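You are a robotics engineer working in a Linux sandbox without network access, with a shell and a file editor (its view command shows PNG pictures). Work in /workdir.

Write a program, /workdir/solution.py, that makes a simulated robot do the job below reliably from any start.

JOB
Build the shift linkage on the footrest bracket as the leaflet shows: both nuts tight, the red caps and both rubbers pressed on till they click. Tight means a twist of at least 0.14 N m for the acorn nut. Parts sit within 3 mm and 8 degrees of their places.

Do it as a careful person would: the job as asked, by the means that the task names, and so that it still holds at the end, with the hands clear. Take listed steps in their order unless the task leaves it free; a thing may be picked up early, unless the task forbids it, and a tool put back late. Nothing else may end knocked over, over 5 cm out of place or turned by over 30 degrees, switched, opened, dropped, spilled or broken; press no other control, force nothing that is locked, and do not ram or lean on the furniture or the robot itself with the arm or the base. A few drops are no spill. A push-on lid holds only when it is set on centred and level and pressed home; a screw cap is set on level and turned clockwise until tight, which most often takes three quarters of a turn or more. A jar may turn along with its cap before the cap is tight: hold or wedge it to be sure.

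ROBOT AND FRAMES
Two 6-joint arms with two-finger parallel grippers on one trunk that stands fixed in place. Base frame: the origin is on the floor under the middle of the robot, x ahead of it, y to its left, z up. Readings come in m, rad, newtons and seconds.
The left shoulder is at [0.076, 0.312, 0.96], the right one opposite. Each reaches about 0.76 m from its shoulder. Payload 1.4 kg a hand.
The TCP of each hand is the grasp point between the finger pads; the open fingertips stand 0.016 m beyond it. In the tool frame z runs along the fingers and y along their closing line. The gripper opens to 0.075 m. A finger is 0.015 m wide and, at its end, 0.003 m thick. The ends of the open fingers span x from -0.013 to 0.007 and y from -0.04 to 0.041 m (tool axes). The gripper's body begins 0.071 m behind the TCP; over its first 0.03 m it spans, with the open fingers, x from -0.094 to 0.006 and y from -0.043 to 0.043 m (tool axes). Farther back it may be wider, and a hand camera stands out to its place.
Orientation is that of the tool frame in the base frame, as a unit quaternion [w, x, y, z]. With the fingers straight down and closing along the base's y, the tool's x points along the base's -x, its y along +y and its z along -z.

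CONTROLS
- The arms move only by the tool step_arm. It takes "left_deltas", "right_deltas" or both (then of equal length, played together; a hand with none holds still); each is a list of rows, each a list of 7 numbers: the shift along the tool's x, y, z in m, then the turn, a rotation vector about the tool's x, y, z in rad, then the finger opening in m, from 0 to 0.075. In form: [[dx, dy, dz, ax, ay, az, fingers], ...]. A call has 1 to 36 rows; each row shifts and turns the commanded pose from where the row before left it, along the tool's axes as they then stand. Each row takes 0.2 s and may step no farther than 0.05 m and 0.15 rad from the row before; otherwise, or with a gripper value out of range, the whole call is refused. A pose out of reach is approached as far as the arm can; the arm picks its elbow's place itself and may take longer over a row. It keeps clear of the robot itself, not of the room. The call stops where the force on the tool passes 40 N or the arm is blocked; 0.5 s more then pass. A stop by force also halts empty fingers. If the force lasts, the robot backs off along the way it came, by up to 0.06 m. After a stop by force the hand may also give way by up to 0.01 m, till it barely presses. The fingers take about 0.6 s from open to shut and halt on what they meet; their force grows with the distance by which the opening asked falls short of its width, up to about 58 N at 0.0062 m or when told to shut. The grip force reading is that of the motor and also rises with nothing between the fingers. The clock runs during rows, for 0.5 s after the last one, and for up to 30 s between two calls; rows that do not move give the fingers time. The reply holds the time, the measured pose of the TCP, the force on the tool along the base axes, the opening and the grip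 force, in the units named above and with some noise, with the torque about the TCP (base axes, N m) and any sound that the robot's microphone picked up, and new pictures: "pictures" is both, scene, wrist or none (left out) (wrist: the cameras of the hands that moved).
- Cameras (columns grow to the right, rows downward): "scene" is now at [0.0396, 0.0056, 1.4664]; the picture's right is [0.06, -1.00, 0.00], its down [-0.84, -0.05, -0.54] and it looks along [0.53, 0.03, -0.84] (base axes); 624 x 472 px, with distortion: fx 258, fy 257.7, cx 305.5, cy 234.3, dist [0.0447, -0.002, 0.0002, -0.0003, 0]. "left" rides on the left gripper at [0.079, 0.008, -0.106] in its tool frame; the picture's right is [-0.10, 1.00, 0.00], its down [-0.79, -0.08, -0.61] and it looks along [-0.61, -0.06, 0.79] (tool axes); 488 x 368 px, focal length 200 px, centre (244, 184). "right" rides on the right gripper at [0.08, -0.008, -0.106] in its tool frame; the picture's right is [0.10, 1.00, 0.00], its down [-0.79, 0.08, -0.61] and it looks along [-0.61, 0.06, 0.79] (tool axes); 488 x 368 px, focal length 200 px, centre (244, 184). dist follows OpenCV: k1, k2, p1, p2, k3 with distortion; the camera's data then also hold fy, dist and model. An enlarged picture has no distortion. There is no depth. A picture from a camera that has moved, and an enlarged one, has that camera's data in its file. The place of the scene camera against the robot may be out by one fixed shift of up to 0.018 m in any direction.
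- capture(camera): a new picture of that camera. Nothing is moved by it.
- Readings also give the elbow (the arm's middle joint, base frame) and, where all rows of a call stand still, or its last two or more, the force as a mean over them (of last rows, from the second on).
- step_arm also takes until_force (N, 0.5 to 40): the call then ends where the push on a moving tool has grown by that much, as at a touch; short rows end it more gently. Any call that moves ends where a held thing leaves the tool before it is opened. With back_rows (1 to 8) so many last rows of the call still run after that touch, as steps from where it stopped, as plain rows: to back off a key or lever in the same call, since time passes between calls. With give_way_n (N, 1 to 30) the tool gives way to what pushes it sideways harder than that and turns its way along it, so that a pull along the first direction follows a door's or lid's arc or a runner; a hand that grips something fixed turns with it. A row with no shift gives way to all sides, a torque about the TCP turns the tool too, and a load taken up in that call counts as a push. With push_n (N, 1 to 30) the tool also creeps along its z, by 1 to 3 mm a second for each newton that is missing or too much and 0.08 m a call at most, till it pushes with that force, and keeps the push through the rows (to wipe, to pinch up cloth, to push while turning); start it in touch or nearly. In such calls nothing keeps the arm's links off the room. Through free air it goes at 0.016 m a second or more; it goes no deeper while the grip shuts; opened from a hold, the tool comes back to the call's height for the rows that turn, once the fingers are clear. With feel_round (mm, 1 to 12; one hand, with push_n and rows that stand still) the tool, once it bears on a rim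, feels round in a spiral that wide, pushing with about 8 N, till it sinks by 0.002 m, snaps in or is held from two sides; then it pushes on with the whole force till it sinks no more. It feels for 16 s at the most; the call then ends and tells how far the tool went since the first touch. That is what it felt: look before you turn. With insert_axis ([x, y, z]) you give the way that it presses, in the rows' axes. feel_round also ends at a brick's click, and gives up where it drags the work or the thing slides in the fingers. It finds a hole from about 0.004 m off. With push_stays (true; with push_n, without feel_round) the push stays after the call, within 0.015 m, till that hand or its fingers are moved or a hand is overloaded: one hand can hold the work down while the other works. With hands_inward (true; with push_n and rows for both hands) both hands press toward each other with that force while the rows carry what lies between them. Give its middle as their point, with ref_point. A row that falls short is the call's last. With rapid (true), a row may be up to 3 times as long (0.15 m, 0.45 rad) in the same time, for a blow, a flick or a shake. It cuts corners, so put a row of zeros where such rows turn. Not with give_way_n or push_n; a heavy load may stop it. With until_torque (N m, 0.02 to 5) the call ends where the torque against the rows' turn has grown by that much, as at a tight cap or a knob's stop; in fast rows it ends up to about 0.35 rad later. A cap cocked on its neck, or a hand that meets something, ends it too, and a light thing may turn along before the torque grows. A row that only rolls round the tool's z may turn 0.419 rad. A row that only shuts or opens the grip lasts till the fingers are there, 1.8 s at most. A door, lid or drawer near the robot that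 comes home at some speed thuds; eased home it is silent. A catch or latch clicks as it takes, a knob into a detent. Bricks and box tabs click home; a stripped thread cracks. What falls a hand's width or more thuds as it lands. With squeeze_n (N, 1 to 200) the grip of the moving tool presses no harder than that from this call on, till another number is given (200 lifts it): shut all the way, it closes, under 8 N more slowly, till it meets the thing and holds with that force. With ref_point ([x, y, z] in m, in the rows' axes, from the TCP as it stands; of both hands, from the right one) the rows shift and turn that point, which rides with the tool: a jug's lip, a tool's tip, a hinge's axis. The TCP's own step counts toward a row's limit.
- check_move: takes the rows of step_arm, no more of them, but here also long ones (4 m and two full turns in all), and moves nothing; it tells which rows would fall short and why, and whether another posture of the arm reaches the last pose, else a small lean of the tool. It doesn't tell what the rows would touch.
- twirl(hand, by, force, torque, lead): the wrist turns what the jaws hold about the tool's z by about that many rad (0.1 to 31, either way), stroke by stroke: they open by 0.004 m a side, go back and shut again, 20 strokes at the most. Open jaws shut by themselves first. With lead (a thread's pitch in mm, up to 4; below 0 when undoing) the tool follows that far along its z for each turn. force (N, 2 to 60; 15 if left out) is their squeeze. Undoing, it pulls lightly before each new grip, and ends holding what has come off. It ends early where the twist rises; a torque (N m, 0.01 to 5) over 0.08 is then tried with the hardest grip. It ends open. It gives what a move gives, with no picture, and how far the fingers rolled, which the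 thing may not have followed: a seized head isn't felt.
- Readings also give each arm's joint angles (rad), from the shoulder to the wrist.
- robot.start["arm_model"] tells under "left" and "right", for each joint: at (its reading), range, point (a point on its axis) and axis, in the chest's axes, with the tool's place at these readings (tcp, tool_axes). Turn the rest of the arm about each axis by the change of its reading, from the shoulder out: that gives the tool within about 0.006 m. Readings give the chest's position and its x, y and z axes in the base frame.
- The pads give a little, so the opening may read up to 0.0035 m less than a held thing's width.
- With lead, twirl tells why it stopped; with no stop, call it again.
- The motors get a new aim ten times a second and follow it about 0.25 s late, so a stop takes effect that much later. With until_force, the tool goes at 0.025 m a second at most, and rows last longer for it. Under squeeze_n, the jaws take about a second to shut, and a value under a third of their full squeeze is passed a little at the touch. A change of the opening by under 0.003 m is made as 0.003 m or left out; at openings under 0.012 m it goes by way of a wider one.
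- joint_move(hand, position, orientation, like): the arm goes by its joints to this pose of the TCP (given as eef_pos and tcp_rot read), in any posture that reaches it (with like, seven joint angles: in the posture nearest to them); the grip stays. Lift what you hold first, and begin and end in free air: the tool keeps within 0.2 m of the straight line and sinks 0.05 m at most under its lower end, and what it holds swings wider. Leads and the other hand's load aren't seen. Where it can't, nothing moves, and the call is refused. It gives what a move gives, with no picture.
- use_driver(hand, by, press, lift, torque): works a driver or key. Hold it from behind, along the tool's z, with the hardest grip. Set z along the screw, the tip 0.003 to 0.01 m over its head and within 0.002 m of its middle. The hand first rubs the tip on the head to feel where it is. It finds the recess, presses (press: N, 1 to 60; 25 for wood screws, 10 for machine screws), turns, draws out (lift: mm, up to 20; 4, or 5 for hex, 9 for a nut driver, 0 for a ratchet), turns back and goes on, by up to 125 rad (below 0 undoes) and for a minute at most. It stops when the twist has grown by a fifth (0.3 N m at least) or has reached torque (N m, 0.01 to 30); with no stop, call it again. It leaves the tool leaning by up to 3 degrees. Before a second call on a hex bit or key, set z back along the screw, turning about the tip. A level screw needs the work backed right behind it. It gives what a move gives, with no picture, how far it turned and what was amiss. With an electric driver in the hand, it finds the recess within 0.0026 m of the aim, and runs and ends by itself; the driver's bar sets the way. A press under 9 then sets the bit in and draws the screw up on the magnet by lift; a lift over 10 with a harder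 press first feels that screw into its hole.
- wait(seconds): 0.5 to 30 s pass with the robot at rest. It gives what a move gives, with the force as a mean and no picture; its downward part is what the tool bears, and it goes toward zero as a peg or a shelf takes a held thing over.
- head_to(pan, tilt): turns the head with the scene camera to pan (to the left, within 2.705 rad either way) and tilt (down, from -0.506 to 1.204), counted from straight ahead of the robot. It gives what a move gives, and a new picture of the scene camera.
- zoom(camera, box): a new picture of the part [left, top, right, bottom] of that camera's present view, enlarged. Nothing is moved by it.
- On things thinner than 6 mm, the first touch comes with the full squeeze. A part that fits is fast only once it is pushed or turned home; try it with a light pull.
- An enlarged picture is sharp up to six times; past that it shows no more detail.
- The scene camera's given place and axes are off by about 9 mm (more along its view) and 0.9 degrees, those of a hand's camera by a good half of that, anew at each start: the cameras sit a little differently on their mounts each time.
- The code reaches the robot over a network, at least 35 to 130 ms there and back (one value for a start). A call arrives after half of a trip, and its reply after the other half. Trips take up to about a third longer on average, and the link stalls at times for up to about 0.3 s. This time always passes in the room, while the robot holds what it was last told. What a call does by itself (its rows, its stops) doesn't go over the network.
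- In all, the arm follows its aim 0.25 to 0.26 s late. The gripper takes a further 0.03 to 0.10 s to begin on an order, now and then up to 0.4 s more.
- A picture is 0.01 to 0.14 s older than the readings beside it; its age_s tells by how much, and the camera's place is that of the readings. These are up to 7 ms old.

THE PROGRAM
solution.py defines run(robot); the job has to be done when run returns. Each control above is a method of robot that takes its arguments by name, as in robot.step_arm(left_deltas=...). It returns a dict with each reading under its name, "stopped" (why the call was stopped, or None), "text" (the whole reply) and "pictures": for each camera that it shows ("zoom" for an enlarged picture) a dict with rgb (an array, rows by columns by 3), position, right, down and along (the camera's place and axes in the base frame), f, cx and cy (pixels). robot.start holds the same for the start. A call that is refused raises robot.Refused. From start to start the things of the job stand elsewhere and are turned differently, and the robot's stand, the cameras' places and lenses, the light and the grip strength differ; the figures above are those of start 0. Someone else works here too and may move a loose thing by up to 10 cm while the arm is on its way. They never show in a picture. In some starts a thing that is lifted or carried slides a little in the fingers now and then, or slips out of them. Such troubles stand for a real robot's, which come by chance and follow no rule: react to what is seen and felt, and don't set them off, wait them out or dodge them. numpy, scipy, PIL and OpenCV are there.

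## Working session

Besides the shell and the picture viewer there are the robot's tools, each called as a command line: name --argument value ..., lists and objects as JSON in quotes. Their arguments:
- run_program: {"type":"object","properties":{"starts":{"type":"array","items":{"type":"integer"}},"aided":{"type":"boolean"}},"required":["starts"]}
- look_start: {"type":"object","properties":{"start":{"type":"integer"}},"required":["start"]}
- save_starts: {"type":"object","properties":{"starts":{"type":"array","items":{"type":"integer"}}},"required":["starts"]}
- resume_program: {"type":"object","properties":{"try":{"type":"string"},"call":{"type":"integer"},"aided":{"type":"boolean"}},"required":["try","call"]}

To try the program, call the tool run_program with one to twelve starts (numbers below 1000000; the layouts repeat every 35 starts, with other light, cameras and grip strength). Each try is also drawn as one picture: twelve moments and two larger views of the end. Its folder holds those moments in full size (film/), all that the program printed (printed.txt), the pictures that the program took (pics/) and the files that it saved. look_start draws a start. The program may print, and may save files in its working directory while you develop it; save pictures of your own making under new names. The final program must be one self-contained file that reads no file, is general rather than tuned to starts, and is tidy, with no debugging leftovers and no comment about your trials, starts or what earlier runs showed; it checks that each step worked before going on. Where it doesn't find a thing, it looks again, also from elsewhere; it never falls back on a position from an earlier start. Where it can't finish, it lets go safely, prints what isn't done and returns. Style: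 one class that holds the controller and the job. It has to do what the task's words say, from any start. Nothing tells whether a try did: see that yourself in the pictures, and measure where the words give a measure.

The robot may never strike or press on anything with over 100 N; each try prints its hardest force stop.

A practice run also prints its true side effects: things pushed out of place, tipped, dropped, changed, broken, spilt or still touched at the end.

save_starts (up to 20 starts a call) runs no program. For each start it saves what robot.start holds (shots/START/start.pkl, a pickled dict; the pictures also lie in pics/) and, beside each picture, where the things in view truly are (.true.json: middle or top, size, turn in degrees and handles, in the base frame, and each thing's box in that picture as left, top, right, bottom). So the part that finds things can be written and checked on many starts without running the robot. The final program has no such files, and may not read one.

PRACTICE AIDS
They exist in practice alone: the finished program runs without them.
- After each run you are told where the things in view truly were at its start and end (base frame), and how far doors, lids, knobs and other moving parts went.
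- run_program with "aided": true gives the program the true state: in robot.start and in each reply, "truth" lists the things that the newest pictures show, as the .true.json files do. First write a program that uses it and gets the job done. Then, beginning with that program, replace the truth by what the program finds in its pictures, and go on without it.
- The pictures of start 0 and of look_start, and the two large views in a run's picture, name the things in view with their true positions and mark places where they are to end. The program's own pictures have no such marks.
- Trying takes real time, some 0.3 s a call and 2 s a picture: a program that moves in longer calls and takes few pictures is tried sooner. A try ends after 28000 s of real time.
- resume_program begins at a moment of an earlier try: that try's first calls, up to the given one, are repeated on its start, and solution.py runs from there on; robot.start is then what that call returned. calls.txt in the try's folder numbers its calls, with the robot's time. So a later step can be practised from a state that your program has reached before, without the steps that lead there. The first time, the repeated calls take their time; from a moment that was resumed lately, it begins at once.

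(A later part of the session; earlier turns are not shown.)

```bash
cd /workdir; cat src/d_vision.py src/e_find.py
```

```text
# ---------------------------------------------------------------- matching shapes to pictures

def make_view(picture):
    axes = np.transpose([picture[name] for name in ("right", "down", "along")])
    rgb = np.asarray(picture["rgb"])
    return Record(rgb=rgb, f=picture["f"], centre=np.array([picture["cx"], picture["cy"]]) - 0.5,
                  size=np.array(rgb.shape[1::-1]), maps={},
                  pose=pose(np.array(picture["position"]) * 1000, Rotation.from_matrix(axes).as_matrix()),
                  tones=cv2.GaussianBlur(np.sqrt(rgb.astype(np.float32) + 8) * 16, (0, 0), 0.8))


def project(view, points):
    return points[..., :2] / np.maximum(points[..., 2:], 1e-3) * view.f + view.centre


def in_frame(view, pixels, margin=3):
    return ((pixels > margin) & (pixels < view.size - 1 - margin)).all(-1)


def moved(screens, T):
    return [(shape, T @ place, slack) for shape, place, slack in screens]


def outline(view, shape, T, screens=(), spacing=4):
    """Visible edge points of a shape at T (camera frame): indices, pixels and normals."""
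    eye = inv(T)[:3, 3]
    front, front2 = (((eye - shape.points) * n).sum(1) > 0 for n in shape.normals)
    index = np.flatnonzero(np.where(shape.smooth, front != front2, front | front2))
    points = apply(T, shape.points[index])
    pixels = project(view, points)
    normals = unit(project(view, points + 0.1 * shape.along[index] @ T[:3, :3].T) - pixels)[:, ::-1] * [1, -1]
    cells = np.c_[pixels // spacing, np.arctan2(*normals.T) % np.pi // 0.8] @ [1e6, 1e2, 1]
    keep = np.flatnonzero(in_frame(view, pixels) & (points[:, 2] > 10))
    keep = keep[~hidden(shape, eye, shape.points[index[keep]])]
    keep = keep[np.unique(cells[keep], return_index=True)[1]]
    for screen, place, slack in screens:
        back = inv(place)
        keep = keep[~hidden(screen, back[:3, 3], apply(back, points[keep]), slack)]
    return index[keep], pixels[keep], normals[keep]


def find_edges(view, pixels, normals, reach):
    """Distance along each normal to the likeliest edge, and that edge's weight."""
    steps = np.arange(-reach - 1, reach + 1.01, 0.5)
    profile = 0
    for side in (-1.5, 0, 1.5):
        spots = (pixels + side * normals[:, ::-1] * [1, -1])[:, None] + steps[:, None] * normals[:, None]
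        profile = profile + cv2.remap(view.tones, spots.astype(np.float32), None, cv2.INTER_LINEAR,
                                      borderMode=cv2.BORDER_REPLICATE)
    slope = np.linalg.norm(profile[:, 2:] - profile[:, :-2], axis=2) / 3
    a, b, c, steps = slope[:, :-2], slope[:, 1:-1], slope[:, 2:], steps[2:-2]
    merit = np.where((b >= a) & (b > c), np.sqrt(b) * np.exp(-0.5 * (steps / (0.6 * reach)) ** 2), 0)
    best = np.arange(len(pixels)), merit.argmax(1)
    weight = np.where(merit[best] > 0, np.clip((b[best] - 2.5) / 10, 0, 1), 0)
    shift = steps[best[1]] + 0.25 * (a - c)[best] / np.minimum((a - 2 * b + c)[best], -1e-6)
    return np.where(weight > 0, shift, 0), weight


def edge_maps(view, shrink):
    """How strongly each pixel shows an edge, for twelve directions."""
    if shrink not in view.maps:
        tones = cv2.resize(view.tones, None, fx=1 / shrink, fy=1 / shrink, interpolation=cv2.INTER_AREA)
        gx, gy = (cv2.Sobel(tones, cv2.CV_32F, k, 1 - k, scale=1 / 8) for k in (1, 0))
        xx, xy, yy = (gx * gx).sum(2), (gx * gy).sum(2), (gy * gy).sum(2)
        power = xx + yy + 1e-6
        strength = np.sqrt(power) / (np.sqrt(power) + 5)
        maps = []
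        for angle in np.arange(12) * np.pi / 6:
            response = strength * np.maximum(0, ((xx - yy) * np.cos(angle) + 2 * xy * np.sin(angle)) / power) ** 2
            maps.append(cv2.GaussianBlur(response, (0, 0), 1.1) - cv2.GaussianBlur(response, (0, 0), 7))
        view.maps[shrink] = np.array(maps, np.float32)
    return view.maps[shrink]


def best_shift(view, pixels, normals, reach, shrink=1):
    """The shift in pixels, up to reach, that lays an outline best on the picture, and its merit."""
    maps, r = edge_maps(view, shrink), int(reach / shrink)
    bins = np.round(np.arctan2(normals[:, 1], normals[:, 0]) / np.pi * 12).astype(int) % 12
    total = np.zeros((2 * r + 1, 2 * r + 1), np.float32)
    for (x, y), k in zip((np.round((pixels + 0.5) / shrink - 0.5).astype(int) - r).tolist(), bins):
        patch = maps[k, max(y, 0):max(y + 2 * r + 1, 0), max(x, 0):max(x + 2 * r + 1, 0)]
        top, left = max(-y, 0), max(-x, 0)
        total[top:top + patch.shape[0], left:left + patch.shape[1]] += patch
    row, column = np.unravel_index(total.argmax(), total.shape)
    return np.array([column - r, row - r]) * shrink, float(total[row, column])


def spread(shift, tilt):
    """A pose's covariance from its deviations along and about x, y and z."""
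    return np.diag(np.r_[np.broadcast_to(shift, 3), np.broadcast_to(tilt, 3)] ** 2 + 1e-10)


def target(shape, T, doubt=None, riding=False):
    """A shape to match; it rides with the camera's carrier or stands in the work frame."""
    return Record(shape=shape, pose=T, prior=T, doubt=doubt, riding=riding, score=0.0, count=0)


def match(views, carrier, doubt, mount, targets, screens=(), reaches=(6, 4, 3, 2, 2), start=None):
    """Fits the pose of a camera's carrier, and of the targets in doubt, to the pictures' edges.

    Screens ride with the carrier and only cover things. Returns the carrier's pose and the
    information that the pictures hold about it; targets get their pose and score.
    """
    T = carrier if start is None else start
    loose = [t for t in targets if t.doubt is not None]
    slots = {id(t): slice(6 * k + 6, 6 * k + 12) for k, t in enumerate(loose)}
    priors = np.zeros((6 * len(loose) + 6,) * 2)
    for k, covariance in enumerate([doubt] + [t.doubt for t in loose]):
        priors[6 * k:6 * k + 6, 6 * k:6 * k + 6] = np.linalg.inv(covariance)

    def seen_from(t):
        return inv(mount if t.riding else T @ mount)

    for reach in reaches:
        found = []
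        for t in targets:
            others = moved(screens, inv(mount)) + [(o.shape, seen_from(o) @ o.pose, 0.15) for o in targets if o is not t]
            for view in views:
                index, pixels, normals = outline(view, t.shape, seen_from(t) @ t.pose, others)
                if len(index):
                    shift, weight = find_edges(view, pixels, normals, reach)
                    found.append((t, view, index, pixels + shift[:, None] * normals, normals, weight))
        for _ in range(3):
            H = priors.copy()
            b = priors @ np.concatenate([gap(T, carrier)] + [gap(t.pose, t.prior) for t in loose])
            for t in targets:
                t.score = t.count = 0
            for t, view, index, edges, normals, weight in found:
                V, points = seen_from(t), apply(t.pose, t.shape.points[index])
                P = apply(V, points)
                miss = ((edges - project(view, P)) * normals).sum(1)
                scale = view.f / P[:, 2]
                slope = np.c_[normals, -(normals * P[:, :2]).sum(1) / P[:, 2]] * scale[:, None] @ V[:3, :3]
                J = np.zeros((len(index), len(b)))
                if not t.riding:
                    J[:, :6] = -np.c_[slope, np.cross(points - T[:3, 3], slope)]
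                if t.doubt is not None:
                    J[:, slots[id(t)]] = np.c_[slope, np.cross(points - t.pose[:3, 3], slope)]
                trust = weight / (1 + (miss / (0.3 * reach)) ** 2) ** 2 / (0.4 + 0.04 * scale ** 2)
                H += J.T @ (J * trust[:, None])
                b += J.T @ (trust * miss)
                t.score += (weight * (abs(miss) < 0.8 + 0.1 * scale)).sum()
                t.count += len(index)
            step = np.linalg.solve(H, b)
            T = nudged(T, step[:6])
            for t in loose:
                t.pose = nudged(t.pose, step[slots[id(t)]])
    for t in targets:
        t.score /= max(t.count, 1)
    return T, np.linalg.inv(np.linalg.inv(H)[:6, :6]) - priors[:6, :6]


def sweep(view, shape, guesses, reach, screens=(), shrink=1, keep=4):
    """The best of several guesses (camera frame), each slid across the picture by up to reach pixels."""
    found = []
    for T in guesses:
        index, pixels, normals = outline(view, shape, T, screens, 3 + 2 * shrink)
        if len(index) > 10:
            shift, merit = best_shift(view, pixels, normals, reach, shrink)
            middle = apply(T, shape.points[index]).mean(0)
            shifted = middle + np.r_[shift, 0] * middle[2] / view.f
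            found.append((merit / len(index) ** 0.5, pose(R=rot(np.cross(unit(middle), unit(shifted)))) @ T))
    return [T for _, T in sorted(found, key=lambda item: -item[0])[:keep]]


def likely_poses(T, doubt, count):
    draws = np.random.default_rng(0).normal(size=(count // 2, 6)) @ np.linalg.cholesky(doubt).T
    return nudged(T, np.vstack([np.zeros(6), draws, -draws]))


def find_carrier(views, carrier, doubt, mount, targets, screens, guesses, reach, shrink=1):
    """Like match, from a rough start: the first target, the station, is swept for in the first view."""
    best = (-1, carrier)
    swept = sweep(views[0], targets[0].shape, guesses, reach, moved(screens, inv(mount)), shrink)
    for T in [inv(carrier @ mount), *swept]:
        T, _ = match(views[:1], carrier, doubt, mount, targets[:1], screens, (7, 5, 3, 2), inv(mount @ T))
        best = max(best, (targets[0].score, T), key=lambda item: item[0])
    return match(views, carrier, doubt, mount, targets, screens, (5, 3, 2, 2), best[1])


def find_tool(view, T, doubt, mount, targets, screens):
    """The tool's pose from one wide view; the more it is in doubt, the more guesses are tried."""
    blur = np.sqrt(np.trace(doubt[:3, :3]) + 150 ** 2 * np.trace(doubt[3:, 3:]))
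    if blur < 2:
        return match([view], T, doubt, mount, targets, screens, (6, 4, 3))[0]
    guesses = inv(likely_poses(T, 2 * doubt, int(min(5 * blur, 50))) @ mount)
    return find_carrier([view], T, 4 * doubt, mount, targets, screens, guesses, min(4 + 3 * blur, 35))[0]


def refit(views, carrier, mount, lost, targets, screens, doubt):
    """Looks for one of the targets afresh, from many guesses; the carrier's pose is taken as known."""
    screens = screens + [(t.shape, t.pose if t.riding else inv(carrier) @ t.pose, 0.15)
                         for t in targets if t is not lost]
    tries = [target(lost.shape, lost.pose, doubt, lost.riding) for _ in range(21)]
    for attempt, guess in zip(tries, likely_poses(lost.pose, doubt, 20)):
        attempt.pose = guess
        match(views, carrier, spread(0, 0), mount, [attempt], screens, (6, 4, 2))
    best = max(tries, key=lambda t: t.score * t.count / (t.count + 40) * (1.1 if t is tries[0] else 1))
    lost.pose = lost.prior = best.pose


def along_sight(part, fitted, eye, down):
    """A held part's fitted pose, slid along the line of sight toward where it was gripped.

    Its size in a picture tells its distance poorly, and if it has slid in the fingers, then downward.
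    """
    middle = part.shape.points.mean(0)
    spot = apply(fitted, middle)
    ray = spot - eye
    by_grip = ray @ np.linalg.inv(0.5 ** 2 * np.eye(3) + 2 ** 2 * np.outer(down, down))
    by_size = part.shape.points.var(0).sum() / 0.12 ** 2
    return pose(ray * (by_grip @ (apply(part.grip, middle) - spot)) / (by_grip @ ray + by_size)) @ fitted


def find_mount(view, opening, nominal):
    """A hand camera's pose on its tool, from its view of the fingers at a known opening."""
    fingers = target(make_shape(finger_solids(1, opening) + finger_solids(-1, opening)), EYE)
    guesses = [inv(nominal @ pose([0, 0, depth])) for depth in (-8, -4, 0, 4, 8)]
    return find_carrier([view], nominal, spread(4, 0.006), EYE, [fingers], (), guesses, 0.11 * view.f)[0]


def plan_view(views, camera, area, scale=1.0):
    """The pictures of one camera joined into one that looks straight down on an area."""
    eye = camera[:3, 3]
    flat = pose(eye, np.diag([1.0, -1, -1]))
    size = (np.array([area[1] - area[0], area[3] - area[2]]) * scale).astype(int)
    view = Record(f=scale * eye[2], centre=np.array([eye[0] - area[0], area[3] - eye[1]]) * scale, size=size,
                  pose=flat, maps={}, tones=np.zeros((size[1], size[0], 3), np.float32))
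    grid = np.dstack([*np.meshgrid(np.arange(size[0]), np.arange(size[1])), np.zeros(size[::-1])])
    rays = (grid - np.r_[view.centre, -view.f]) @ (inv(camera) @ flat)[:3, :3].T
    for source in views:
        pixels = project(source, rays).astype(np.float32)
        inside = in_frame(source, pixels) | (source is views[0])
        view.tones[inside] = cv2.remap(source.tones, pixels, None, cv2.INTER_LINEAR,
                                       borderMode=cv2.BORDER_REPLICATE)[inside]
    return view


def silhouette(view, shape, T):
    mask = np.zeros(view.size[::-1], np.uint8)
    for s in shape.solids:
        cv2.fillConvexPoly(mask, cv2.convexHull(project(view, apply(T, s.corners)).round().astype(np.int32)), 1)
    return mask


def grown(image, radius):
    return cv2.dilate(image, cv2.getStructuringElement(cv2.MORPH_ELLIPSE, (2 * radius + 1,) * 2))


def level_doubt(part, camera):
    """The doubt about a part that rests on the level; a grazing view leaves its height freer."""
    slope = max(unit(camera[:3, 3] - part.pose[:3, 3])[2], 0.2)
    return spread((4, 4, 0.3 / slope), (0.001, 0.001, 0.1 if part.way.turned else 0.001))


def sweep_level(view, camera, part, screens, reach):
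    """A part's pose moved and turned on the level to where the view shows it best."""
    middle = apply(part.pose, part.shape.points.mean(0))
    spun = part.way.turned and [-0.2, -0.1, 0, 0.1, 0.2] or [0]
    guesses = [pose(middle) @ turn(EZ, yaw) @ pose(-middle) @ part.pose for yaw in spun]
    eye, found = camera[:3, 3], []
    pixels = reach * view.f / np.linalg.norm(middle - eye)
    for T in sweep(view, part.shape, inv(camera) @ guesses, pixels, screens, keep=2):
        motion = camera @ T @ inv(part.pose)
        ray = apply(motion, middle) - eye
        weighted = ray / np.diag(level_doubt(part, camera))[:3]
        spot = eye + ray * (weighted @ (middle - eye)) / (weighted @ ray)
        found.append(pose(spot) @ turn(EZ, heading(motion) * part.way.turned) @ pose(-middle) @ part.pose)
    return found


def log_colours(plan):
    """The plan view's log colours, counted from the grey of the bracket's plate."""
    logs = np.log(np.maximum(plan.tones ** 2 / 256 - 5, 1))
    spots = project(plan, apply(inv(plan.pose), np.linspace([-45, -120, 13], [-45, 120, 13], 60))).astype(int)
    return logs - np.median(logs[spots[:, 1], spots[:, 0]], axis=0)


def ramp(values, zero, one):
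    return np.clip((values - zero) / (one - zero), 0, 1).astype(np.float32)


def tint_maps(plan):
    """How much each spot looks like a cap, the bushing, a nut, or anything but the blue tray and green mat."""
    red, green, blue = cv2.split(log_colours(plan))
    glitter = cv2.GaussianBlur(abs(green - cv2.GaussianBlur(green, (0, 0), 2.5)), (0, 0), 1.5)
    strange = ramp(np.maximum(green, blue) - red, 0.2, 0.06)
    return {"cap": ramp(red - green, 0.4, 0.7), "bushing": ramp(green - blue, 0.25, 0.55),
            "nut": ramp(glitter, 0.03, 0.15) * grown(cv2.blur(strange, (3, 3)), 5), "any": strange}


def bulky(mask):
    """Those regions of a mask that are wider than any part."""
    return cv2.morphologyEx(mask.astype(np.uint8), cv2.MORPH_OPEN, cv2.getStructuringElement(cv2.MORPH_ELLIPSE, (57, 57)))


def clutter_map(scene):
    """Heights of what stands round the tray: the leaflet leans back, and other things are low."""
    x, y = np.meshgrid(*(np.arange(size) + corner for size, corner in zip(MAP_SIZE, MAP_CORNER)))
    ground = np.dstack([x, y, np.full(x.shape, MAT_LEVEL)])
    pixels = project(scene.plan, apply(inv(scene.plan.pose), ground)).astype(np.float32)
    strange, yellow = (cv2.remap(cv2.blur(scene.tints[name], (5, 5)), pixels, None, cv2.INTER_NEAREST,
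                                 borderMode=cv2.BORDER_REPLICATE) > 0.4 for name in ("any", "bushing"))
    strange &= x > TRAY[1]
    depth = np.maximum.accumulate(bulky(strange & ~yellow) | (x > 200) & (abs(y) > 500), axis=1).cumsum(1)
    heights = np.where(depth > 0, np.minimum(10 + 1.8 * depth, 270), MAT_LEVEL)
    return np.maximum(heights, np.where(bulky(strange) | (abs(y) > 432) & (x > -170), 50, MAT_LEVEL)).astype(np.int16)


def stencil(plan, shape, T):
    """Weights that take the mean inside a shape less the mean round it, and their corner in the plan view."""
    mask = silhouette(plan, shape, inv(plan.pose) @ T)
    x, y, width, height = cv2.boundingRect(mask)
    mask = np.pad(mask[y:y + height, x:x + width], 6)
    ring = grown(mask, 6) - grown(mask, 1)
    return (mask / max(mask.sum(), 1) - ring / max(ring.sum(), 1)).astype(np.float32), np.array([x, y]) - 6


def best_fit(plan, tint, shape, T, reach):
    """The greatest contrast of a shape in a tint map when it is shifted by up to reach, and its pose there."""
    weights, corner = stencil(plan, shape, T)
    size = np.array(weights.shape[::-1]) + 2 * reach
    patch = cv2.warpAffine(tint, np.c_[np.eye(2), reach - corner], tuple(map(int, size)), flags=cv2.INTER_NEAREST)
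    _, contrast, _, best = cv2.minMaxLoc(cv2.matchTemplate(patch, weights, cv2.TM_CCORR))
    scale = (plan.pose[2, 3] - apply(T, shape.points.mean(0))[2]) / plan.f
    return contrast, pose([*(np.array(best) - reach) * [scale, -scale], 0]) @ T


def candidates(plan, tint, kind):
    """Parts at the likeliest few places on the tray and the mat."""
    shape, found = KINDS[kind].shape, []
    for way in KINDS[kind].rests:
        radius = np.linalg.norm(apply(way.pose, shape.points)[:, :2], axis=1).max()
        span = np.pi if way.lying else 2 * np.pi / KINDS[kind].symmetry
        for x, y, yaw in product((-65, 155), (-330, -110, 110, 330), np.arange(0, span, min(6 / radius, 0.35))):
            found.append((*best_fit(plan, tint, shape, pose([x, y, -1]) @ turn(EZ, yaw) @ way.pose, 112), way))
    parts = []
    for contrast, T, way in sorted(found, key=lambda item: -item[0]):
        spot = apply(T, shape.points.mean(0))
        near = sum(np.linalg.norm(apply(part.pose, shape.points.mean(0)) - spot) < 25 for part in parts)
        if len(parts) < 9 and near < 3 and contrast > 0.2:
            T = raised(T, ground_level(*spot[:2]) + 1)
            parts.append(make_part(kind, best_fit(plan, tint, shape, T, 8)[1], way))
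    return parts


def end_for_end(part):
    """The pose of a part that is turned round about the upright through its middle."""
    middle = apply(part.pose, (part.shape.points.min(0) + part.shape.points.max(0)) / 2)
    return pose(middle) @ turn(EZ, np.pi) @ pose(-middle) @ part.pose


def hollowness(view, shape, T):
    """Above zero if the end at a part's origin is shaded like a hole, below if it is even; zero if it is unseen."""
    bore = np.linalg.norm(shape.points[:, :2], axis=1).min()
    spots = np.vstack([np.c_[circle(share * bore), np.zeros(32)] for share in (0.3, 0.5, 0.7, 0.85)])
    pixels = project(view, apply(T, spots)).astype(np.float32)
    if unit(inv(T)[:3, 3])[2] > -0.28 or not in_frame(view, pixels).all():
        return 0
    return np.clip((cv2.remap(view.tones, pixels[None], None, cv2.INTER_LINEAR).mean(2).std() - 5.7) / 15, -0.15, 0.15)


def best_level_fit(part, guesses, views, camera, screens=(), reaches=(6, 4, 3, 2)):
    tries = [target(part.shape, guess, level_doubt(part, camera)) for guess in guesses]
    for attempt in tries:
        match(views, camera, spread(0, 0), EYE, [attempt], screens, reaches)
    return max(tries, key=lambda t: t.score, default=target(part.shape, part.pose))


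def right_way_round(part, view, camera, screens=()):
    """Fits a lying part both ways round and keeps the likelier; earlier views count through its trust."""
    fits = [best_level_fit(part, T @ pose(np.outer([-4, -2, 0, 2, 4], EZ)), [view], camera, screens)
            for T in (part.pose, end_for_end(part))]
    kept, turned = (fit.score + hollowness(view, part.shape, inv(camera) @ fit.pose) for fit in fits)
    trust = part.trust / 2 + kept - turned
    best = fits[0] if trust >= 0 else fits[1]
    part.pose, part.trust = best.pose, abs(trust)
    return best


def overview(views, camera):
    """What one camera shows of the bench: a wide view first, then close ones."""
    plan = plan_view(views, camera, PLAN_AREA)
    return Record(close=views[1:], camera=camera, plan=plan, tints=tint_maps(plan))


def rate(part, scene, tint):
    """Fits a loose part to the close views; its merit counts both edges and tint."""
    spot = apply(inv(scene.camera) @ part.pose, part.shape.points.mean(0))
    view = min(scene.close, key=lambda view: np.linalg.norm(project(view, spot) - view.size / 2))
    if part.way.lying:
        best = right_way_round(part, view, scene.camera)
    else:
        guesses = [part.pose, *sweep_level(view, scene.camera, part, (), 9)]
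        best = best_level_fit(part, guesses, scene.close, scene.camera)
    part.pose = best.pose
    part.merit = best.score + best_fit(scene.plan, tint, part.shape, part.pose, 2)[0]


def free_tint(scene, kind, things):
    """The tint map for a kind of part, without what the known things and the leaflet cover."""
    taken = bulky(scene.tints["any"] > 0.5)
    for shape, T in things:
        taken |= silhouette(scene.plan, shape, inv(scene.plan.pose) @ T)
    return scene.tints.get(kind, scene.tints["any"]) * (grown(taken, 3) == 0)
```

```bash
cd /workdir; cat src/f_arm.py src/g_plan.py src/h_steps.py
```

```text
# ---------------------------------------------------------------- where an arm truly is

# An arm's faults: six joint offsets, six joint sags, and a step each for base, tool and play.
PLAY = np.r_[1.5, 1.5, 1.2, np.full(3, 0.3 * DEG)]
USUAL_FAULTS = np.r_[np.zeros(7), -0.3, -0.6, -0.75, np.zeros(20)] * DEG
FAULT_SPREAD = np.r_[np.array([0.6, 1.2, 1, 2.3, 1.4, 2.3, 0.01, 1, 1, 1, 1, 0.01]) * DEG,
                     12, 12, 12, 0.3 * DEG, 0.3 * DEG, 1.2 * DEG, 1, 1, 1, np.full(3, 0.2 * DEG), PLAY]
STIFFNESS = np.repeat((80e3, 10e3), 3)  # N mm for each rad by which a joint's aim leads its reading


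def make_arm(hand, chain):
    side = 1 if hand == "left" else -1
    return Record(hand=hand, side=side, chain=chain, q=chain.at, base=EYE, mount=None, opening=75, held=None,
                  faults=USUAL_FAULTS.copy(), doubt=np.diag(FAULT_SPREAD ** 2), strain=np.zeros(6),
                  parked=backward(chain, pose([230, side * 500, 1000]) @ downward(side * 0.5)))


def joint_errors(arm, q, faults):
    T, J = forward(arm.chain, q)
    weight = apply(T, [-35, 0, -120]) - T[..., :3, 3]
    load = J[..., 2, :] + J[..., 3, :] * weight[..., 1:2] - J[..., 4, :] * weight[..., :1]
    return faults[..., :6] + faults[..., 6:12] * load / 300


def true_pose(arm, q=None, faults=None):
    q, faults = arm.q if q is None else q, arm.faults if faults is None else faults
    T = forward(arm.chain, q + joint_errors(arm, q, faults))[0]
    return nudged(nudged(arm.base, faults[..., 12:18]) @ T @ nudged(EYE, faults[..., 18:24]), faults[..., 24:])


def joints_for(arm, T):
    """The joint readings at which the tool truly stands at T; NaN where it cannot."""
    base, tool, play = arm.faults[12:].reshape(3, 6)
    q = backward(arm.chain, inv(nudged(arm.base, base)) @ nudged(T, -play) @ inv(nudged(EYE, tool)))
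    return q - joint_errors(arm, np.nan_to_num(q), arm.faults)


def load_slopes(arm, point):
    """The joint torques that make the tool push along, and twist about, the work frame's axes at a point."""
    steps = gap(true_pose(arm) @ pose(point), true_pose(arm, arm.q + np.eye(6) * 1e-3) @ pose(point))
    return steps * 1e3


def strain_for(arm, force, point):
    return load_slopes(arm, point)[:, 2] * -force / STIFFNESS


def aim_depth(arm):
    """How far the joints' aims lie below the tool."""
    return true_pose(arm)[2, 3] - true_pose(arm, arm.q + arm.strain)[2, 3]


def fault_slopes(arm):
    return gap(true_pose(arm), true_pose(arm, faults=arm.faults + np.diag(FAULT_SPREAD) / 100)).T / FAULT_SPREAD * 100


def pose_doubt(arm):
    slopes = fault_slopes(arm)
    return slopes @ arm.doubt @ slopes.T


def note_motion(arm, q):
    """Takes new joint readings; what was known about the play fades as the joints move."""
    travel = abs(q - arm.q).sum()
    if travel > 1e-3:
        keep = np.r_[np.ones(24), np.full(6, 0.96 * np.exp(-travel / 0.8))]
        arm.faults = arm.faults * keep
        arm.doubt = arm.doubt * np.outer(keep, keep) + np.diag((1 - keep ** 2) * FAULT_SPREAD ** 2)
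    arm.q = q


def note_sighting(arm, T, information):
    """A Kalman update of the faults by a tool pose that match has found."""
    before = pose_doubt(arm)
    after = np.linalg.inv(np.linalg.inv(before) + information)
    gain = arm.doubt @ fault_slopes(arm).T @ np.linalg.inv(before)
    arm.faults = arm.faults + gain @ gap(true_pose(arm), T)
    arm.faults[24:] += gap(true_pose(arm), T)
    arm.doubt = arm.doubt - gain @ (before - after) @ gain.T


# ---------------------------------------------------------------- planning

MAP_CORNER, MAP_SIZE = np.array([-260, -600]), np.array([720, 1200])
MARGINS = np.array([2, 4, 7, 12, 18])
GAZE = np.array([-0.61, 0, 0.79])


def height_maps(things, clutter):
    """Heights of everything on the bench, widened by each of the margins."""
    heights = clutter.copy()
    tray = np.round(rectangle(297, 657, (25, 0), 18) - MAP_CORNER).astype(np.int32)
    cv2.fillConvexPoly(heights, tray, 0)
    cv2.polylines(heights, [tray], True, 8, 3)
    tops = [apply(T, s.corners) for shape, T in things for s in shape.solids]
    for corners in tops:
        layer = np.full_like(heights, MAT_LEVEL)
        hull = cv2.convexHull(np.round(corners[:, :2] - MAP_CORNER).astype(np.int32))
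        np.maximum(heights, cv2.fillConvexPoly(layer, hull, int(round(corners[:, 2].max()))), out=heights)
    maps = [heights]
    for growth in np.diff(MARGINS, prepend=0):
        maps.append(grown(maps[-1], int(growth)))
    return np.array(maps[1:])


def overhead(maps, points, margins):
    """How high the points are above the maps with the given margin indices."""
    cells = np.clip(np.round(points[..., :2] - MAP_CORNER).astype(int), 0, MAP_SIZE - 1)
    return points[..., 2] - maps[margins, cells[..., 1], cells[..., 0]]


def posture_cost(arm, q):
    room, elbow = joint_room(arm.chain, q), np.nan_to_num(q[..., 2])
    cost = np.maximum(0, 1 - room / 0.35) ** 2 + 6 * np.maximum(0, 1 - elbow / 1.15) ** 2
    return np.where((room > 0.07) & (elbow > 0.42), cost, np.inf)


def stance_cost(arm, maps, T, opening, rise):
    """The cost of working with the tool at T after coming straight down by rise; inf where it cannot."""
    skyward = np.maximum(0, T[..., 2, :3] @ GAZE - 0.13)
    cost = np.where((abs(T[..., 2, 1]) < 0.7) & (T[..., 2, 2] < 0.05), 18 * skyward ** 2, np.inf)
    for height in (0, rise):
        if np.isfinite(cost).any():
            cost[np.isfinite(cost)] += posture_cost(arm, joints_for(arm, raised(T[np.isfinite(cost)], height))) / 2
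    good, opening = np.flatnonzero(np.isfinite(cost)), np.broadcast_to(opening, cost.shape)
    for chunk in np.array_split(good, len(good) // 500 + 1):
        placed = apply(T.reshape(-1, 4, 4)[chunk], hand_points(opening.flat[chunk]))
        close = [(overhead(maps, placed, HAND_MARGINS + k) < (3.5 + 2 * k) * HAND_MARGINS).sum(1) for k in range(3)]
        cost.flat[chunk] += np.where(close[0], np.inf, 0.1 * np.sqrt(close[1:]).sum(0))
    return cost


def best_turns(arm, maps, places, symmetry, grips, widths, gaps, rise, stroke=0):
    """For each place of a part and each grip: the least cost, with its tool pose and opening.

    With a stroke, the hand also has to be free to turn clockwise by that angle.
    """
    T = places[:, None, None] @ turns(symmetry) @ grips[:, None]
    cost = np.array([stance_cost(arm, maps, T, widths[:, None] + extra, rise) + 0.8 * k for k, extra in enumerate(gaps)])
    if stroke:
        cost = np.mean([np.roll(cost, k, -1) for k in range(round(stroke * symmetry / 2 / np.pi) + 1)], 0)
        cost += np.where(T[..., 2, 2] < -0.85, 7 * (1 + T[..., 2, 2]), np.inf)
    best = cost.min(0).argmin(-1)[..., None]
    cost = np.take_along_axis(cost, best[None], -1)[..., 0]
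    return Record(cost=cost.min(0), opening=widths + np.array(gaps)[cost.argmin(0)],
                  tool=np.take_along_axis(T, best[..., None, None], 2)[:, :, 0])


def transfers(arms, maps, kind, way, starts, goals, goal_symmetry, rise, stroke=0):
    """The cheapest way to carry a part from each start to each goal in one grip."""
    plans = {}
    for arm in arms:
        pick = best_turns(arm, maps, starts, kind.symmetry, way.grips, way.widths, (15, 8), 45)
        usable = np.flatnonzero(np.isfinite(pick.cost).any(0))
        if len(usable):
            place = best_turns(arm, maps, goals, goal_symmetry, way.grips[usable], way.widths[usable], (8,), rise, stroke)
            cost = (pick.cost + way.costs)[:, None, usable] + place.cost
            for (i, j), k in np.ndenumerate(cost.argmin(-1)):
                if cost[i, j, k] < (plans[i, j].cost if (i, j) in plans else np.inf):
                    first, last = pick.tool[i, usable[k]], place.tool[j, k]
                    plans[i, j] = Record(cost=cost[i, j, k], arm=arm, width=way.widths[usable[k]],
                                         opening=pick.opening[i, usable[k]], pick=first, place=last,
                                         goal=last @ inv(first) @ starts[i])
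    return plans


def free_places(maps, kind, way):
    """Poses on the tray at which a part can be set down for a new grip."""
    spots = [[x, y, 0] for x, y in product((-85, -20, 50), (-270, -200, -80, 0, 80, 190, 260))]
    places = (pose(spots)[:, None] @ turns(18 if way.turned else 1) @ way.pose).reshape(-1, 4, 4)
    points = apply(places, kind.shape.points[::8]) * [1, 1, 0]
    return places[(overhead(maps, points, 2) >= 0).all(1)]


def plan_step(arms, maps, part, step, seat):
    """The next transfer for a step: to the seat, or else to a place from where a new grip gets there."""
    kind, start, goal = KINDS[part.kind], part.pose[None], raised(seat, step.short)[None]
    needs = step.turns, step.rise, STROKE if part.kind == "nut" else 0
    plans = [Record(**vars(plan), way=None, total=plan.cost)
             for plan in transfers(arms, maps, kind, part.way, start, goal, *needs).values()]
    for way in () if plans and plans[0].cost < 3 else kind.rests:
        places = free_places(maps, kind, way)
        onward = transfers(arms, maps, kind, way, places, goal, *needs)
        if onward:
            places, costs = places[[i for i, _ in onward]], [plan.cost for plan in onward.values()]
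            for (_, j), plan in transfers(arms, maps, kind, part.way, start, places, kind.symmetry, 30).items():
                plans.append(Record(**vars(plan), way=way, total=plan.cost + costs[j] + 1.5))
    if not plans:
        raise RuntimeError(f"no grip brings the {part.kind} to its place")
    return min(plans, key=lambda plan: plan.total)


def shun(way, grip):
    """Makes a grip that has failed, and those like it, a later choice."""
    tips = apply(way.pose @ way.grips, 16 * EZ)[:, 2] - apply(way.pose @ grip, 16 * EZ)[2]
    way.costs = way.costs + (np.linalg.norm(gap(way.grips, grip)[:, 3:], axis=1) < 0.2) + 0.7 * (abs(tips) < 1.3)


def drawn_back(T, distance):
    """A tool pose moved upward at right angles to the fingers' closing line."""
    return pose(distance * unit(EZ - T[2, 1] * T[:3, 1])) @ T


def aligned(T, goal, free):
    """The goal for a part at T; a free part keeps its own turn about its axis."""
    if not free:
        return goal
    normal = np.cross(T[:3, 2], goal[:3, 2])
    return pose(goal[:3, 3], rot(unit(normal) * np.arctan2(np.linalg.norm(normal), T[:3, 2] @ goal[:3, 2])) @ T[:3, :3])


def rod_pose(eye, other, rise):
    """The rod with its first eye at a point and its second toward another point, higher by rise."""
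    along = unit(eye - other - rise * EZ)
    across = unit(np.cross(along, EZ))
    return pose(eye - 70 * along, np.transpose([across, along, np.cross(across, along)]))


def plan_press(arms, maps, top, rise):
    """An arm, and its tool's pose with the shut fingertips on a point."""
    yaws, leans = np.meshgrid(np.arange(ROUND) * 2 * np.pi / ROUND, np.arange(0, 41, 10) * DEG)
    tips = np.multiply.outer(np.where(leans > 0, 5, 0.5), EX) + 16 * EZ
    T = (pose(top) @ downward(yaws, leans) @ pose(-tips)).reshape(-1, 4, 4)
    costs = np.array([stance_cost(arm, maps, T, 0, rise) + 4 * (1 + T[:, 2, 2]) for arm in arms])
    if not np.isfinite(costs.min()):
        raise RuntimeError("no hand can get on top of the part")
    hand, best = np.unravel_index(costs.argmin(), costs.shape)
    return arms[hand], T[best]


def line(A, B, spacing=20):
    step = gap(A, B)
    count = int(max(np.linalg.norm(step[:3]) / spacing, np.linalg.norm(step[3:]) / 0.1)) + 2
    return nudged(A, np.outer(np.linspace(0, 1, count), step))


def joint_line(arm, a, b):
    fine = forward(arm.chain, np.linspace(a, b, 21))[0]
    steps = gap(fine[:-1], fine[1:])
    count = max(np.linalg.norm(steps[:, :3], axis=1).max() / 25, np.linalg.norm(steps[:, 3:], axis=1).max() / 0.11)
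    return np.linspace(a, b, int(20 * count) + 2)


def refined(arm, path):
    """The path with stops put in wherever a step would be too long for a row."""
    return np.vstack([path[:1], *(joint_line(arm, a, b)[1:] for a, b in zip(path, path[1:]))])


def route(arm, maps, goal):
    """Joint readings from here to a pose: straight up as far as needed, across, and straight down."""
    points = hand_points(arm.opening)
    if arm.held:
        points = np.vstack([points, apply(arm.held.pose, arm.held.shape.points[::12])])

    def clearance(path):
        path = np.vstack([np.linspace(a, b, 3) for a, b in zip(path, path[1:])])
        return overhead(maps, apply(true_pose(arm, path), points), 3).min()

    def climbs(T):
        paths = [joints_for(arm, line(T, raised(T, height))) for height in (0, 25, 50, 80, 120, 160)]
        return [path for path in paths if joint_room(arm.chain, path).min() > 0.02 and path[:, 2].min() > 0.25]

    pairs = sorted(product(climbs(true_pose(arm)) or [arm.q[None]], climbs(goal)), key=lambda pair: sum(map(len, pair)))
    for lift, (up, down) in product((0, 0.25, 0.5), pairs):
        shoulder = np.eye(6)[1] * -lift
        stops = np.array([up[-1], up[-1] + shoulder, down[-1] + shoulder, down[-1]] if lift else [up[-1], down[-1]])
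        if np.isfinite(stops).all():
            across = refined(arm, stops)
            if clearance(across) > 14:
                return np.vstack([up[:-1], across, down[-2::-1]])
    raise RuntimeError(f"the {arm.hand} arm finds no free way")


# ---------------------------------------------------------------- the job

def make_step(name, kind, on, seat, entry, snug=None, short=0, turns=None):
    """A part that goes down a stud to its seat, which is given in the frame of an earlier step's part.

    The stud stands entry above the seat and fits closely from snug down; the hand lets go short of the seat.
    The part may go on at so many turns of heading.
    """
    return Record(name=name, kind=kind, on=on, seat=pose(seat), entry=entry, snug=snug or entry, short=short,
                  rise=entry - short + 20, turns=turns or KINDS[kind].symmetry)


STEPS = [
    make_step("bushing", "bushing", None, (*PIVOT, 26), 29.8),
    make_step("lever", "lever", None, (*PIVOT, 30), 25.8, snug=12),
    make_step("washer", "washer", None, (*PIVOT, 42), 13.8, short=5),
    make_step("shift arm", "arm", None, (*SHAFT, 26), 29.8, snug=16.7),
    make_step("pivot nut", "nut", None, (*PIVOT, 45), 10.8, turns=ROUND),
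    make_step("shaft nut", "nut", None, (*SHAFT, 45), 10.8, turns=ROUND),
    make_step("rod", "rod", "shift arm", (-CRANK, 70, 16), 16.3, turns=1),
    make_step("lever's cap", "cap", "lever", (-CRANK, 0, 20), 8),
    make_step("shift arm's cap", "cap", "shift arm", (-CRANK, 0, 24), 8.4),
    make_step("peg rubber", "peg rubber", None, (*POST, 26), 80.5, short=15),
    make_step("toe rubber", "toe rubber", "lever", (*TOE, 12), 35.6, short=8),
]


PLAN_AREA = (-190, 370, -460, 460)
CALIBRATION_STANCES = [((-70, 110, 170), -0.2, 0.25), ((-90, -40, 110), -0.9, 0.1), ((-100, -60, 100), 0.4, 0.6),
                       ((-10, 230, 150), -1.3, 0.3), ((-70, -30, 170), -0.3, 0.8)]
LOOKOUTS = [((-60, 230, 170), 0, 0), ((30, 210, 170), 0, 0.35)]
TRIES = 10
STROKE = 60 * DEG
TAPS = [(0, 4), (0, 7), (1.2, 5), (-1.2, 5), (0, 12), (2.4, 6), (-2.4, 6)]  # shift of the aim, push in N
TIGHT = 0.14
PUSH_FITS = ("cap", "peg rubber", "toe rubber")
GAINS = np.repeat((0.65, 0.45), 3)
SPRING = 0.5  # N for each mm by which the tool is aimed into what it touches
SEARCH_ORDER = ["cap", "bushing", "lever", "peg rubber", "arm", "rod", "toe rubber", "washer", "nut"]
HELD_DOUBT = spread((1, 0.3, 1), (0.008, 0.03, 0.02))
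SLIDE_DOUBT = spread((3, 0.3, 3), (0.02, 0.1, 0.03))
LOOSE_LEVER_DOUBT = spread((0.05, 0.05, 0.2), (0.02, 0.03, 0.04))
SWIVEL_DOUBT = spread(0.01, (0.0001, 0.0001, 0.03))
LEVER_ASTRAY = spread(0, (0, 0, 0.1))
```

```bash
cd /workdir; sed -n 1,330p src/i_ctrl.py
```

```text
class Fitter:
    """Drives the robot through the job."""

    def __init__(self, robot):
        self.robot = robot
        self.readings, self.clicks = {}, 0
        chest = np.array(robot.start["chest position"])
        self.arms = [make_arm(hand, make_chain(robot.start["arm_model"][hand], chest)) for hand in HANDS]
        self.head = self.clutter = self.maps = None
        self.loose, self.built, self.empty_spots = [], {}, []
        self.take_in(robot.start)

    # ------------------------------------------------------------ talking to the robot

    def call(self, name, **arguments):
        try:
            reply = getattr(self.robot, name)(**arguments)
        except self.robot.Refused as refusal:
            raise RuntimeError(f"the robot refused: {refusal}") from refusal
        self.take_in(reply)
        return reply

    def take_in(self, reply):
        self.readings.update(reply)
        self.clicks += len(re.findall(r"heard:.*(?:snap|click)", reply["text"]))
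        for arm in self.arms:
            q = backward(arm.chain, self.read_pose(arm))
            note_motion(arm, q if np.isfinite(q).all() else np.delete(self.reading(arm, "joint angles"), 2))

    def reading(self, arm, name):
        return np.array(self.readings[f"{arm.hand}_{name}"])

    def width(self, arm):
        return 1000 * float(self.reading(arm, "width"))

    def read_pose(self, arm):
        R = Rotation.from_quat(np.roll(self.reading(arm, "tcp_rot"), -1)).as_matrix()
        return pose(self.reading(arm, "eef_pos") * 1000, R)

    def picture(self, camera):
        return make_view(self.call("capture", camera=camera)["pictures"][camera])

    def zoom(self, camera, view, pixel, factor):
        half = view.size / 2 / factor
        middle = np.clip(pixel, half, view.size - half)
        return make_view(self.call("zoom", camera=camera, box=[*map(float, middle - half), *map(float, middle + half)])
                         ["pictures"]["zoom"])

    # ------------------------------------------------------------ moving

    def follow(self, arm, path, **options):
        """Plays a path of joint readings as steps of the tool; returns why it was stopped, or None."""
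        if not np.isfinite(path).all():
            raise RuntimeError(f"the {arm.hand} arm cannot reach that far")
        start, poses = arm.q, forward(arm.chain, refined(arm, path + arm.strain))[0]
        steps = inv(poses[:-1]) @ poses[1:]
        rows = np.c_[steps[:, :3, 3] / 1000, rotvec(steps[:, :3, :3]),
                     np.full(len(steps), 0 if arm.held else arm.opening / 1000)]
        for first in range(0, len(rows), 36):
            reply = self.call("step_arm", **{f"{arm.hand}_deltas": rows[first:first + 36].tolist()}, **options)
            if arm.held and self.width(arm) < arm.held.width / 2:
                lost, arm.held, arm.opening, arm.strain = arm.held, None, 0, np.zeros(6)
                raise RuntimeError(f"the {lost.kind} has slipped out of the fingers")
            if reply["stopped"]:
                arm.strain = np.zeros(6)
                return reply["stopped"]
        arm.strain = arm.strain + (path[-1] - path[0]) - (arm.q - start)
        return None

    def move(self, arm, goal, spacing=10, push=0, point=(0, 0, 0)):
        """Goes straight to a pose, and presses down at a point of the tool by push newtons more."""
        path = joints_for(arm, line(true_pose(arm), goal, spacing))
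        return self.follow(arm, path + np.linspace(0, strain_for(arm, push, point), len(path)))

    def go_toward(self, arm, goal, **options):
        """Goes straight toward a pose as far as the arm reaches."""
        path = joints_for(arm, line(true_pose(arm), goal, 5))
        count = np.cumprod(joint_room(arm.chain, path) > 0).sum()
        if count > 1:
            self.follow(arm, path[:count], **options)

    def back_off(self, arm, distance):
        self.go_toward(arm, drawn_back(true_pose(arm), distance))

    def stand(self, arm, rows=1, **options):
        return self.follow(arm, np.tile(arm.q, (rows + 1, 1)), **options)

    def relax(self, arm):
        """Takes back what the joints' aims have run ahead while the tool was held up."""
        self.follow(arm, np.linspace(arm.q, arm.q - arm.strain, 4))

    def travel(self, arm, goal):
        arm.strain = np.zeros(6)
        stop = self.follow(arm, route(arm, self.maps, goal))
        arm.strain = np.zeros(6)
        if stop:
            raise RuntimeError(f"the {arm.hand} arm was stopped on its way: {stop}")

    def park(self, arm):
        if abs(arm.q - arm.parked).max() > 0.1:
            self.travel(arm, true_pose(arm, arm.parked))

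    def open_hand(self, arm, opening):
        arm.held, arm.opening = None, opening
        self.stand(arm, 2)

    def settle(self, arm, goal, tolerance):
        """Corrects by the joint readings until the tool is near a goal; True if it was there already.

        A tool that is held up from below is not pressed on.
        """
        for count in range(6):
            error = gap(true_pose(arm), goal)
            if aim_depth(arm) > 10:
                error[2] = max(error[2], 0)
            if (abs(error) < np.repeat(tolerance, (2, 1, 3))).all():
                return count == 0
            self.move(arm, nudged(true_pose(arm), error * np.where(abs(error) > np.repeat((3, 0.02), 3), 1, GAINS)))
        return False

    def guide(self, arm, aim, tolerance, part=None):
        """Corrects and looks until the tool is where aim() wants it."""
        for _ in range(4):
            if self.settle(arm, aim(), tolerance):
                return
            self.look(arm, part)

    # ------------------------------------------------------------ seeing

    def find_station(self):
        """Finds the station with the head camera and tells the arms where they stand."""
        for arm in self.arms:
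            self.follow(arm, np.array([arm.q, arm.parked]))
        for pan in (0.15, -0.25, 0.55):
            wide = make_view(self.call("head_to", pan=pan, tilt=0.98)["pictures"]["scene"])
            view = self.zoom("scene", wide, wide.centre, 465 / wide.f)
            station = target(STATION, EYE)
            guesses = [inv(view.pose) @ turn(EZ, pan - 0.15) @ pose([x, y, 744]) @ turn(EZ, yaw + 0.15 - pan)
                       for x, y, yaw in product((400, 480, 560), (-80, 20, 120, 220), (-0.06, 0, 0.06))]
            self.head, _ = find_carrier([view], inv(guesses[16]), spread(200, 0.3), EYE, [station], (), guesses, 45, 2)
            if station.score > 0.3:
                self.head_views()
                work = view.pose @ inv(self.head)
                for arm in self.arms:
                    arm.base = pose(self.head[:3, 3]) @ turn(EZ, -heading(work)) @ pose(-view.pose[:3, 3])
                return
        raise RuntimeError("the bracket is not in sight")

    def close_views(self, name, wide, camera, focal_length):
        return [self.zoom(name, wide, project(wide, apply(inv(camera), spot)), focal_length / wide.f)
                for spot in product((-70, 130), (-290, 0, 290), (0,))]

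    def head_views(self):
        wide = self.picture("scene")
        views = [self.zoom("scene", wide, wide.centre, 465 / wide.f), *self.close_views("scene", wide, self.head, 1400)]
        self.head, _ = match(views, self.head, spread(20, 0.03), EYE, [target(STATION, EYE)],
                             reaches=(20, 15, 11, 8, 5, 3, 2))
        return views

    def survey(self):
        """Finds the loose parts with the head camera, first where they were last seen."""
        for arm in self.arms:
            self.park(arm)
        scene = overview(self.head_views(), self.head)
        self.clutter = clutter_map(scene)
        perched = [make_part(kind, pose(spot), KINDS[kind].rests[0]) for kind, spot in PERCHES.items()]
        known, self.loose = self.loose + perched, []
        for part in known:
            if part.kind in self.unseen():
                before = part.merit
                rate(part, scene, scene.tints.get(part.kind, scene.tints["any"]))
                if part.merit > max(before - 0.25, 0.7):
                    self.loose.append(part)
        self.seek(scene, self.unseen())

    def unseen(self):
        """The kinds of the parts that are neither built in nor found."""
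        kinds = [step.kind for step in STEPS if step.name not in self.built]
        for part in self.loose:
            kinds.remove(part.kind)
        return sorted(kinds, key=SEARCH_ORDER.index)

    def seek(self, scene, kinds):
        for kind in kinds:
            things = [(FIXTURES, EYE)] + [(part.shape, part.pose) for part in [*self.loose, *self.built.values()]]
            tint = free_tint(scene, kind, things)
            parts = candidates(scene.plan, tint, kind)
            for part in parts:
                rate(part, scene, tint)
            best = max(parts, default=None, key=lambda part: part.merit - 0.3 * self.misses(part.pose))
            if best and best.merit > 0.8:
                self.loose.append(best)
        self.update_maps()

    def stances(self, arm, choices):
        """The tool poses, given for the left hand, that an arm can take on its own side."""
        T = np.array([pose(np.multiply(spot, [1, arm.side, 1])) @ downward(yaw * arm.side, lean)
                      for spot, yaw, lean in choices])
        return T[np.isfinite(stance_cost(arm, self.maps, T, 75, 0))]

    def find(self, kind):
        """The loose parts of a kind; where the head sees none, the hands look from over the tray."""
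        self.survey()
        for arm in self.arms:
            for T in self.stances(arm, LOOKOUTS):
                if not any(part.kind == kind for part in self.loose):
                    arm.opening = 75
                    self.travel(arm, T)
                    self.look(arm, close=False)
                    wide, camera = self.picture(arm.hand), true_pose(arm) @ arm.mount
                    self.seek(overview([wide, *self.close_views(arm.hand, wide, camera, 500)], camera), [kind])
            self.park(arm)
        return [part for part in self.loose if part.kind == kind]

    def update_maps(self, without=None):
        parts = [part for part in [*self.loose, *self.built.values()] if part is not without]
        self.maps = height_maps([(STATION, EYE)] + [(part.shape, part.pose) for part in parts], self.clutter)

    def calibrate(self, arm):
        """Finds the hand camera on its tool, and the arm's faults from views of the station."""
        self.open_hand(arm, 75)
        wide = self.picture(arm.hand)
        nominal = pose([79.5, 7.8 * arm.side, -106.2], (inv(self.read_pose(arm)) @ wide.pose)[:3, :3])
        view = self.zoom(arm.hand, wide, (244, 230), 2.2)
        arm.mount = find_mount(view, self.width(arm), nominal)
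        seen = 0
        for T in self.stances(arm, CALIBRATION_STANCES):
            self.travel(arm, T)
            seen += self.look(arm, close=False) > 0.35
        self.park(arm)
        if seen < 2:
            raise RuntimeError(f"the {arm.hand} hand's camera does not find the bracket")

    def close_up(self, arm, wide, point):
        return self.zoom(arm.hand, wide, project(wide, apply(inv(arm.mount), point)), 2.6)

    def look(self, arm, part=None, close=True):
        """Updates the poses of the tool, of what it holds, of what is built and of one loose part.

        Parts that are marked as astray are searched for. Returns the station's score.
        """
        views = [self.picture(arm.hand)]
        T, doubt = true_pose(arm), pose_doubt(arm)
        screens = hand_screens(self.width(arm))
        things = list(self.built.values())
        if arm.held:
            arm.held.shape = shape_in_grip(arm.held, self.width(arm))
            things.append(arm.held)
        station = target(STATION, EYE)
        targets = [station] + [target(p.shape, p.pose, p.doubt, riding=p is arm.held) for p in things]
        start = find_tool(views[0], T, doubt, arm.mount, targets, screens)
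        if part:
            camera = start @ arm.mount
            covers = moved(screens, inv(arm.mount)) + [(STATION, inv(camera), 0.15)]
            guesses = sweep_level(views[0], camera, part, covers, 5 if part.score else 18)
            things.append(part)
            targets.append(best_level_fit(part, guesses, views, camera, covers, (4, 3, 2)))
        if close:
            focus = mouth(part, inv(start)) if part else mouth(arm.held, EYE) if arm.held else [0, 0, 18]
            views.append(self.close_up(arm, views[0], focus))
        T, information = match(views, T, doubt, arm.mount, targets, screens, (4, 3, 2, 2), start)
        if arm.held and targets[len(self.built) + 1].score < 0.8 * arm.held.score:
            arm.held.astray = SLIDE_DOUBT
        lost = [(thing, found) for thing, found in zip(things, targets[1:]) if thing.astray is not None]
        for thing, found in lost:
            refit(views, T, arm.mount, found, targets, screens, thing.astray)
            thing.astray, thing.pose = None, found.pose
        if lost:
            T, information = match(views, true_pose(arm), doubt, arm.mount, targets, screens, (3, 2, 2), T)
        if station.score > 0.3:
            note_sighting(arm, T, information)
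        for thing, found in zip(things, targets[1:]):
            thing.score = found.score
            if found.score > 0.3 and found.doubt is not None:
                thing.pose = found.pose
                if thing is part:
                    thing.pose = true_pose(arm) @ inv(T) @ found.pose
                elif thing is arm.held:
                    thing.pose = along_sight(thing, found.pose, arm.mount[:3, 3], T[2, :3])
        return station.score

    # ------------------------------------------------------------ handling

    def check_direction(self, arm, part):
        """Makes sure, from close by, which end of a lying part is the open one."""
        T, axis = true_pose(arm), part.pose[:3, 2]
        view = self.close_up(arm, self.picture(arm.hand), apply(inv(T) @ part.pose, part.shape.points.mean(0)))
        part.trust += 0.1
        right_way_round(part, view, T @ arm.mount, moved(hand_screens(self.width(arm)), inv(arm.mount)))
        if part.pose[:3, 2] @ axis < 0:
            part.trust = 1.0
            raise RuntimeError(f"the {part.kind} lies the other way round")

    def approach(self, arm, part, grip):
        """Brings the open fingers round a loose part, and sees to it that it is still there."""
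        surveyed, part.score = part.pose, 0.0
        self.travel(arm, drawn_back(part.pose @ grip, 45))
        self.look(arm, part)
        if part.way.lying and part.score > 0.3:
            self.check_direction(arm, part)
        for distance, tolerance in ((30, (3, 5, 0.02)), (10, (2, 3, 0.015)), (0, (1.6, 1, 0.012))):
            self.guide(arm, lambda: drawn_back(part.pose @ grip, distance), tolerance, part)
            if distance and part.score < 0.3 or (abs(gap(surveyed, part.pose)) > np.repeat((15, 0.3), 3)).any():
                self.forget(part)
                if self.misses(surveyed):
                    shun(part.way, grip)
                self.empty_spots.append(surveyed[:3, 3])
                self.back_off(arm, 45 - distance)
                raise RuntimeError(f"the {part.kind} is not where it was seen")

    def misses(self, T):
        """How often a hand has come for a part at this pose in vain."""
        return sum(np.linalg.norm(T[:3, 3] - spot) < 10 for spot in self.empty_spots)

    def forget(self, part):
        self.loose = [other for other in self.loose if other is not part]

    def pick(self, part, plan):
        arm, grip = plan.arm, inv(part.pose) @ plan.pick
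        arm.opening = plan.opening
        self.update_maps()
        self.approach(arm, part, grip)
        arm.opening = 0
        self.stand(arm, 3, squeeze_n=KINDS[part.kind].squeeze)
        if abs(self.width(arm) - plan.width + 1) > 4:
            shun(part.way, grip)
            self.forget(part)
            self.open_hand(arm, max(plan.opening, self.width(arm) + 6))
            self.back_off(arm, 45)
            raise RuntimeError(f"the fingers did not shut on the {part.kind}")
```

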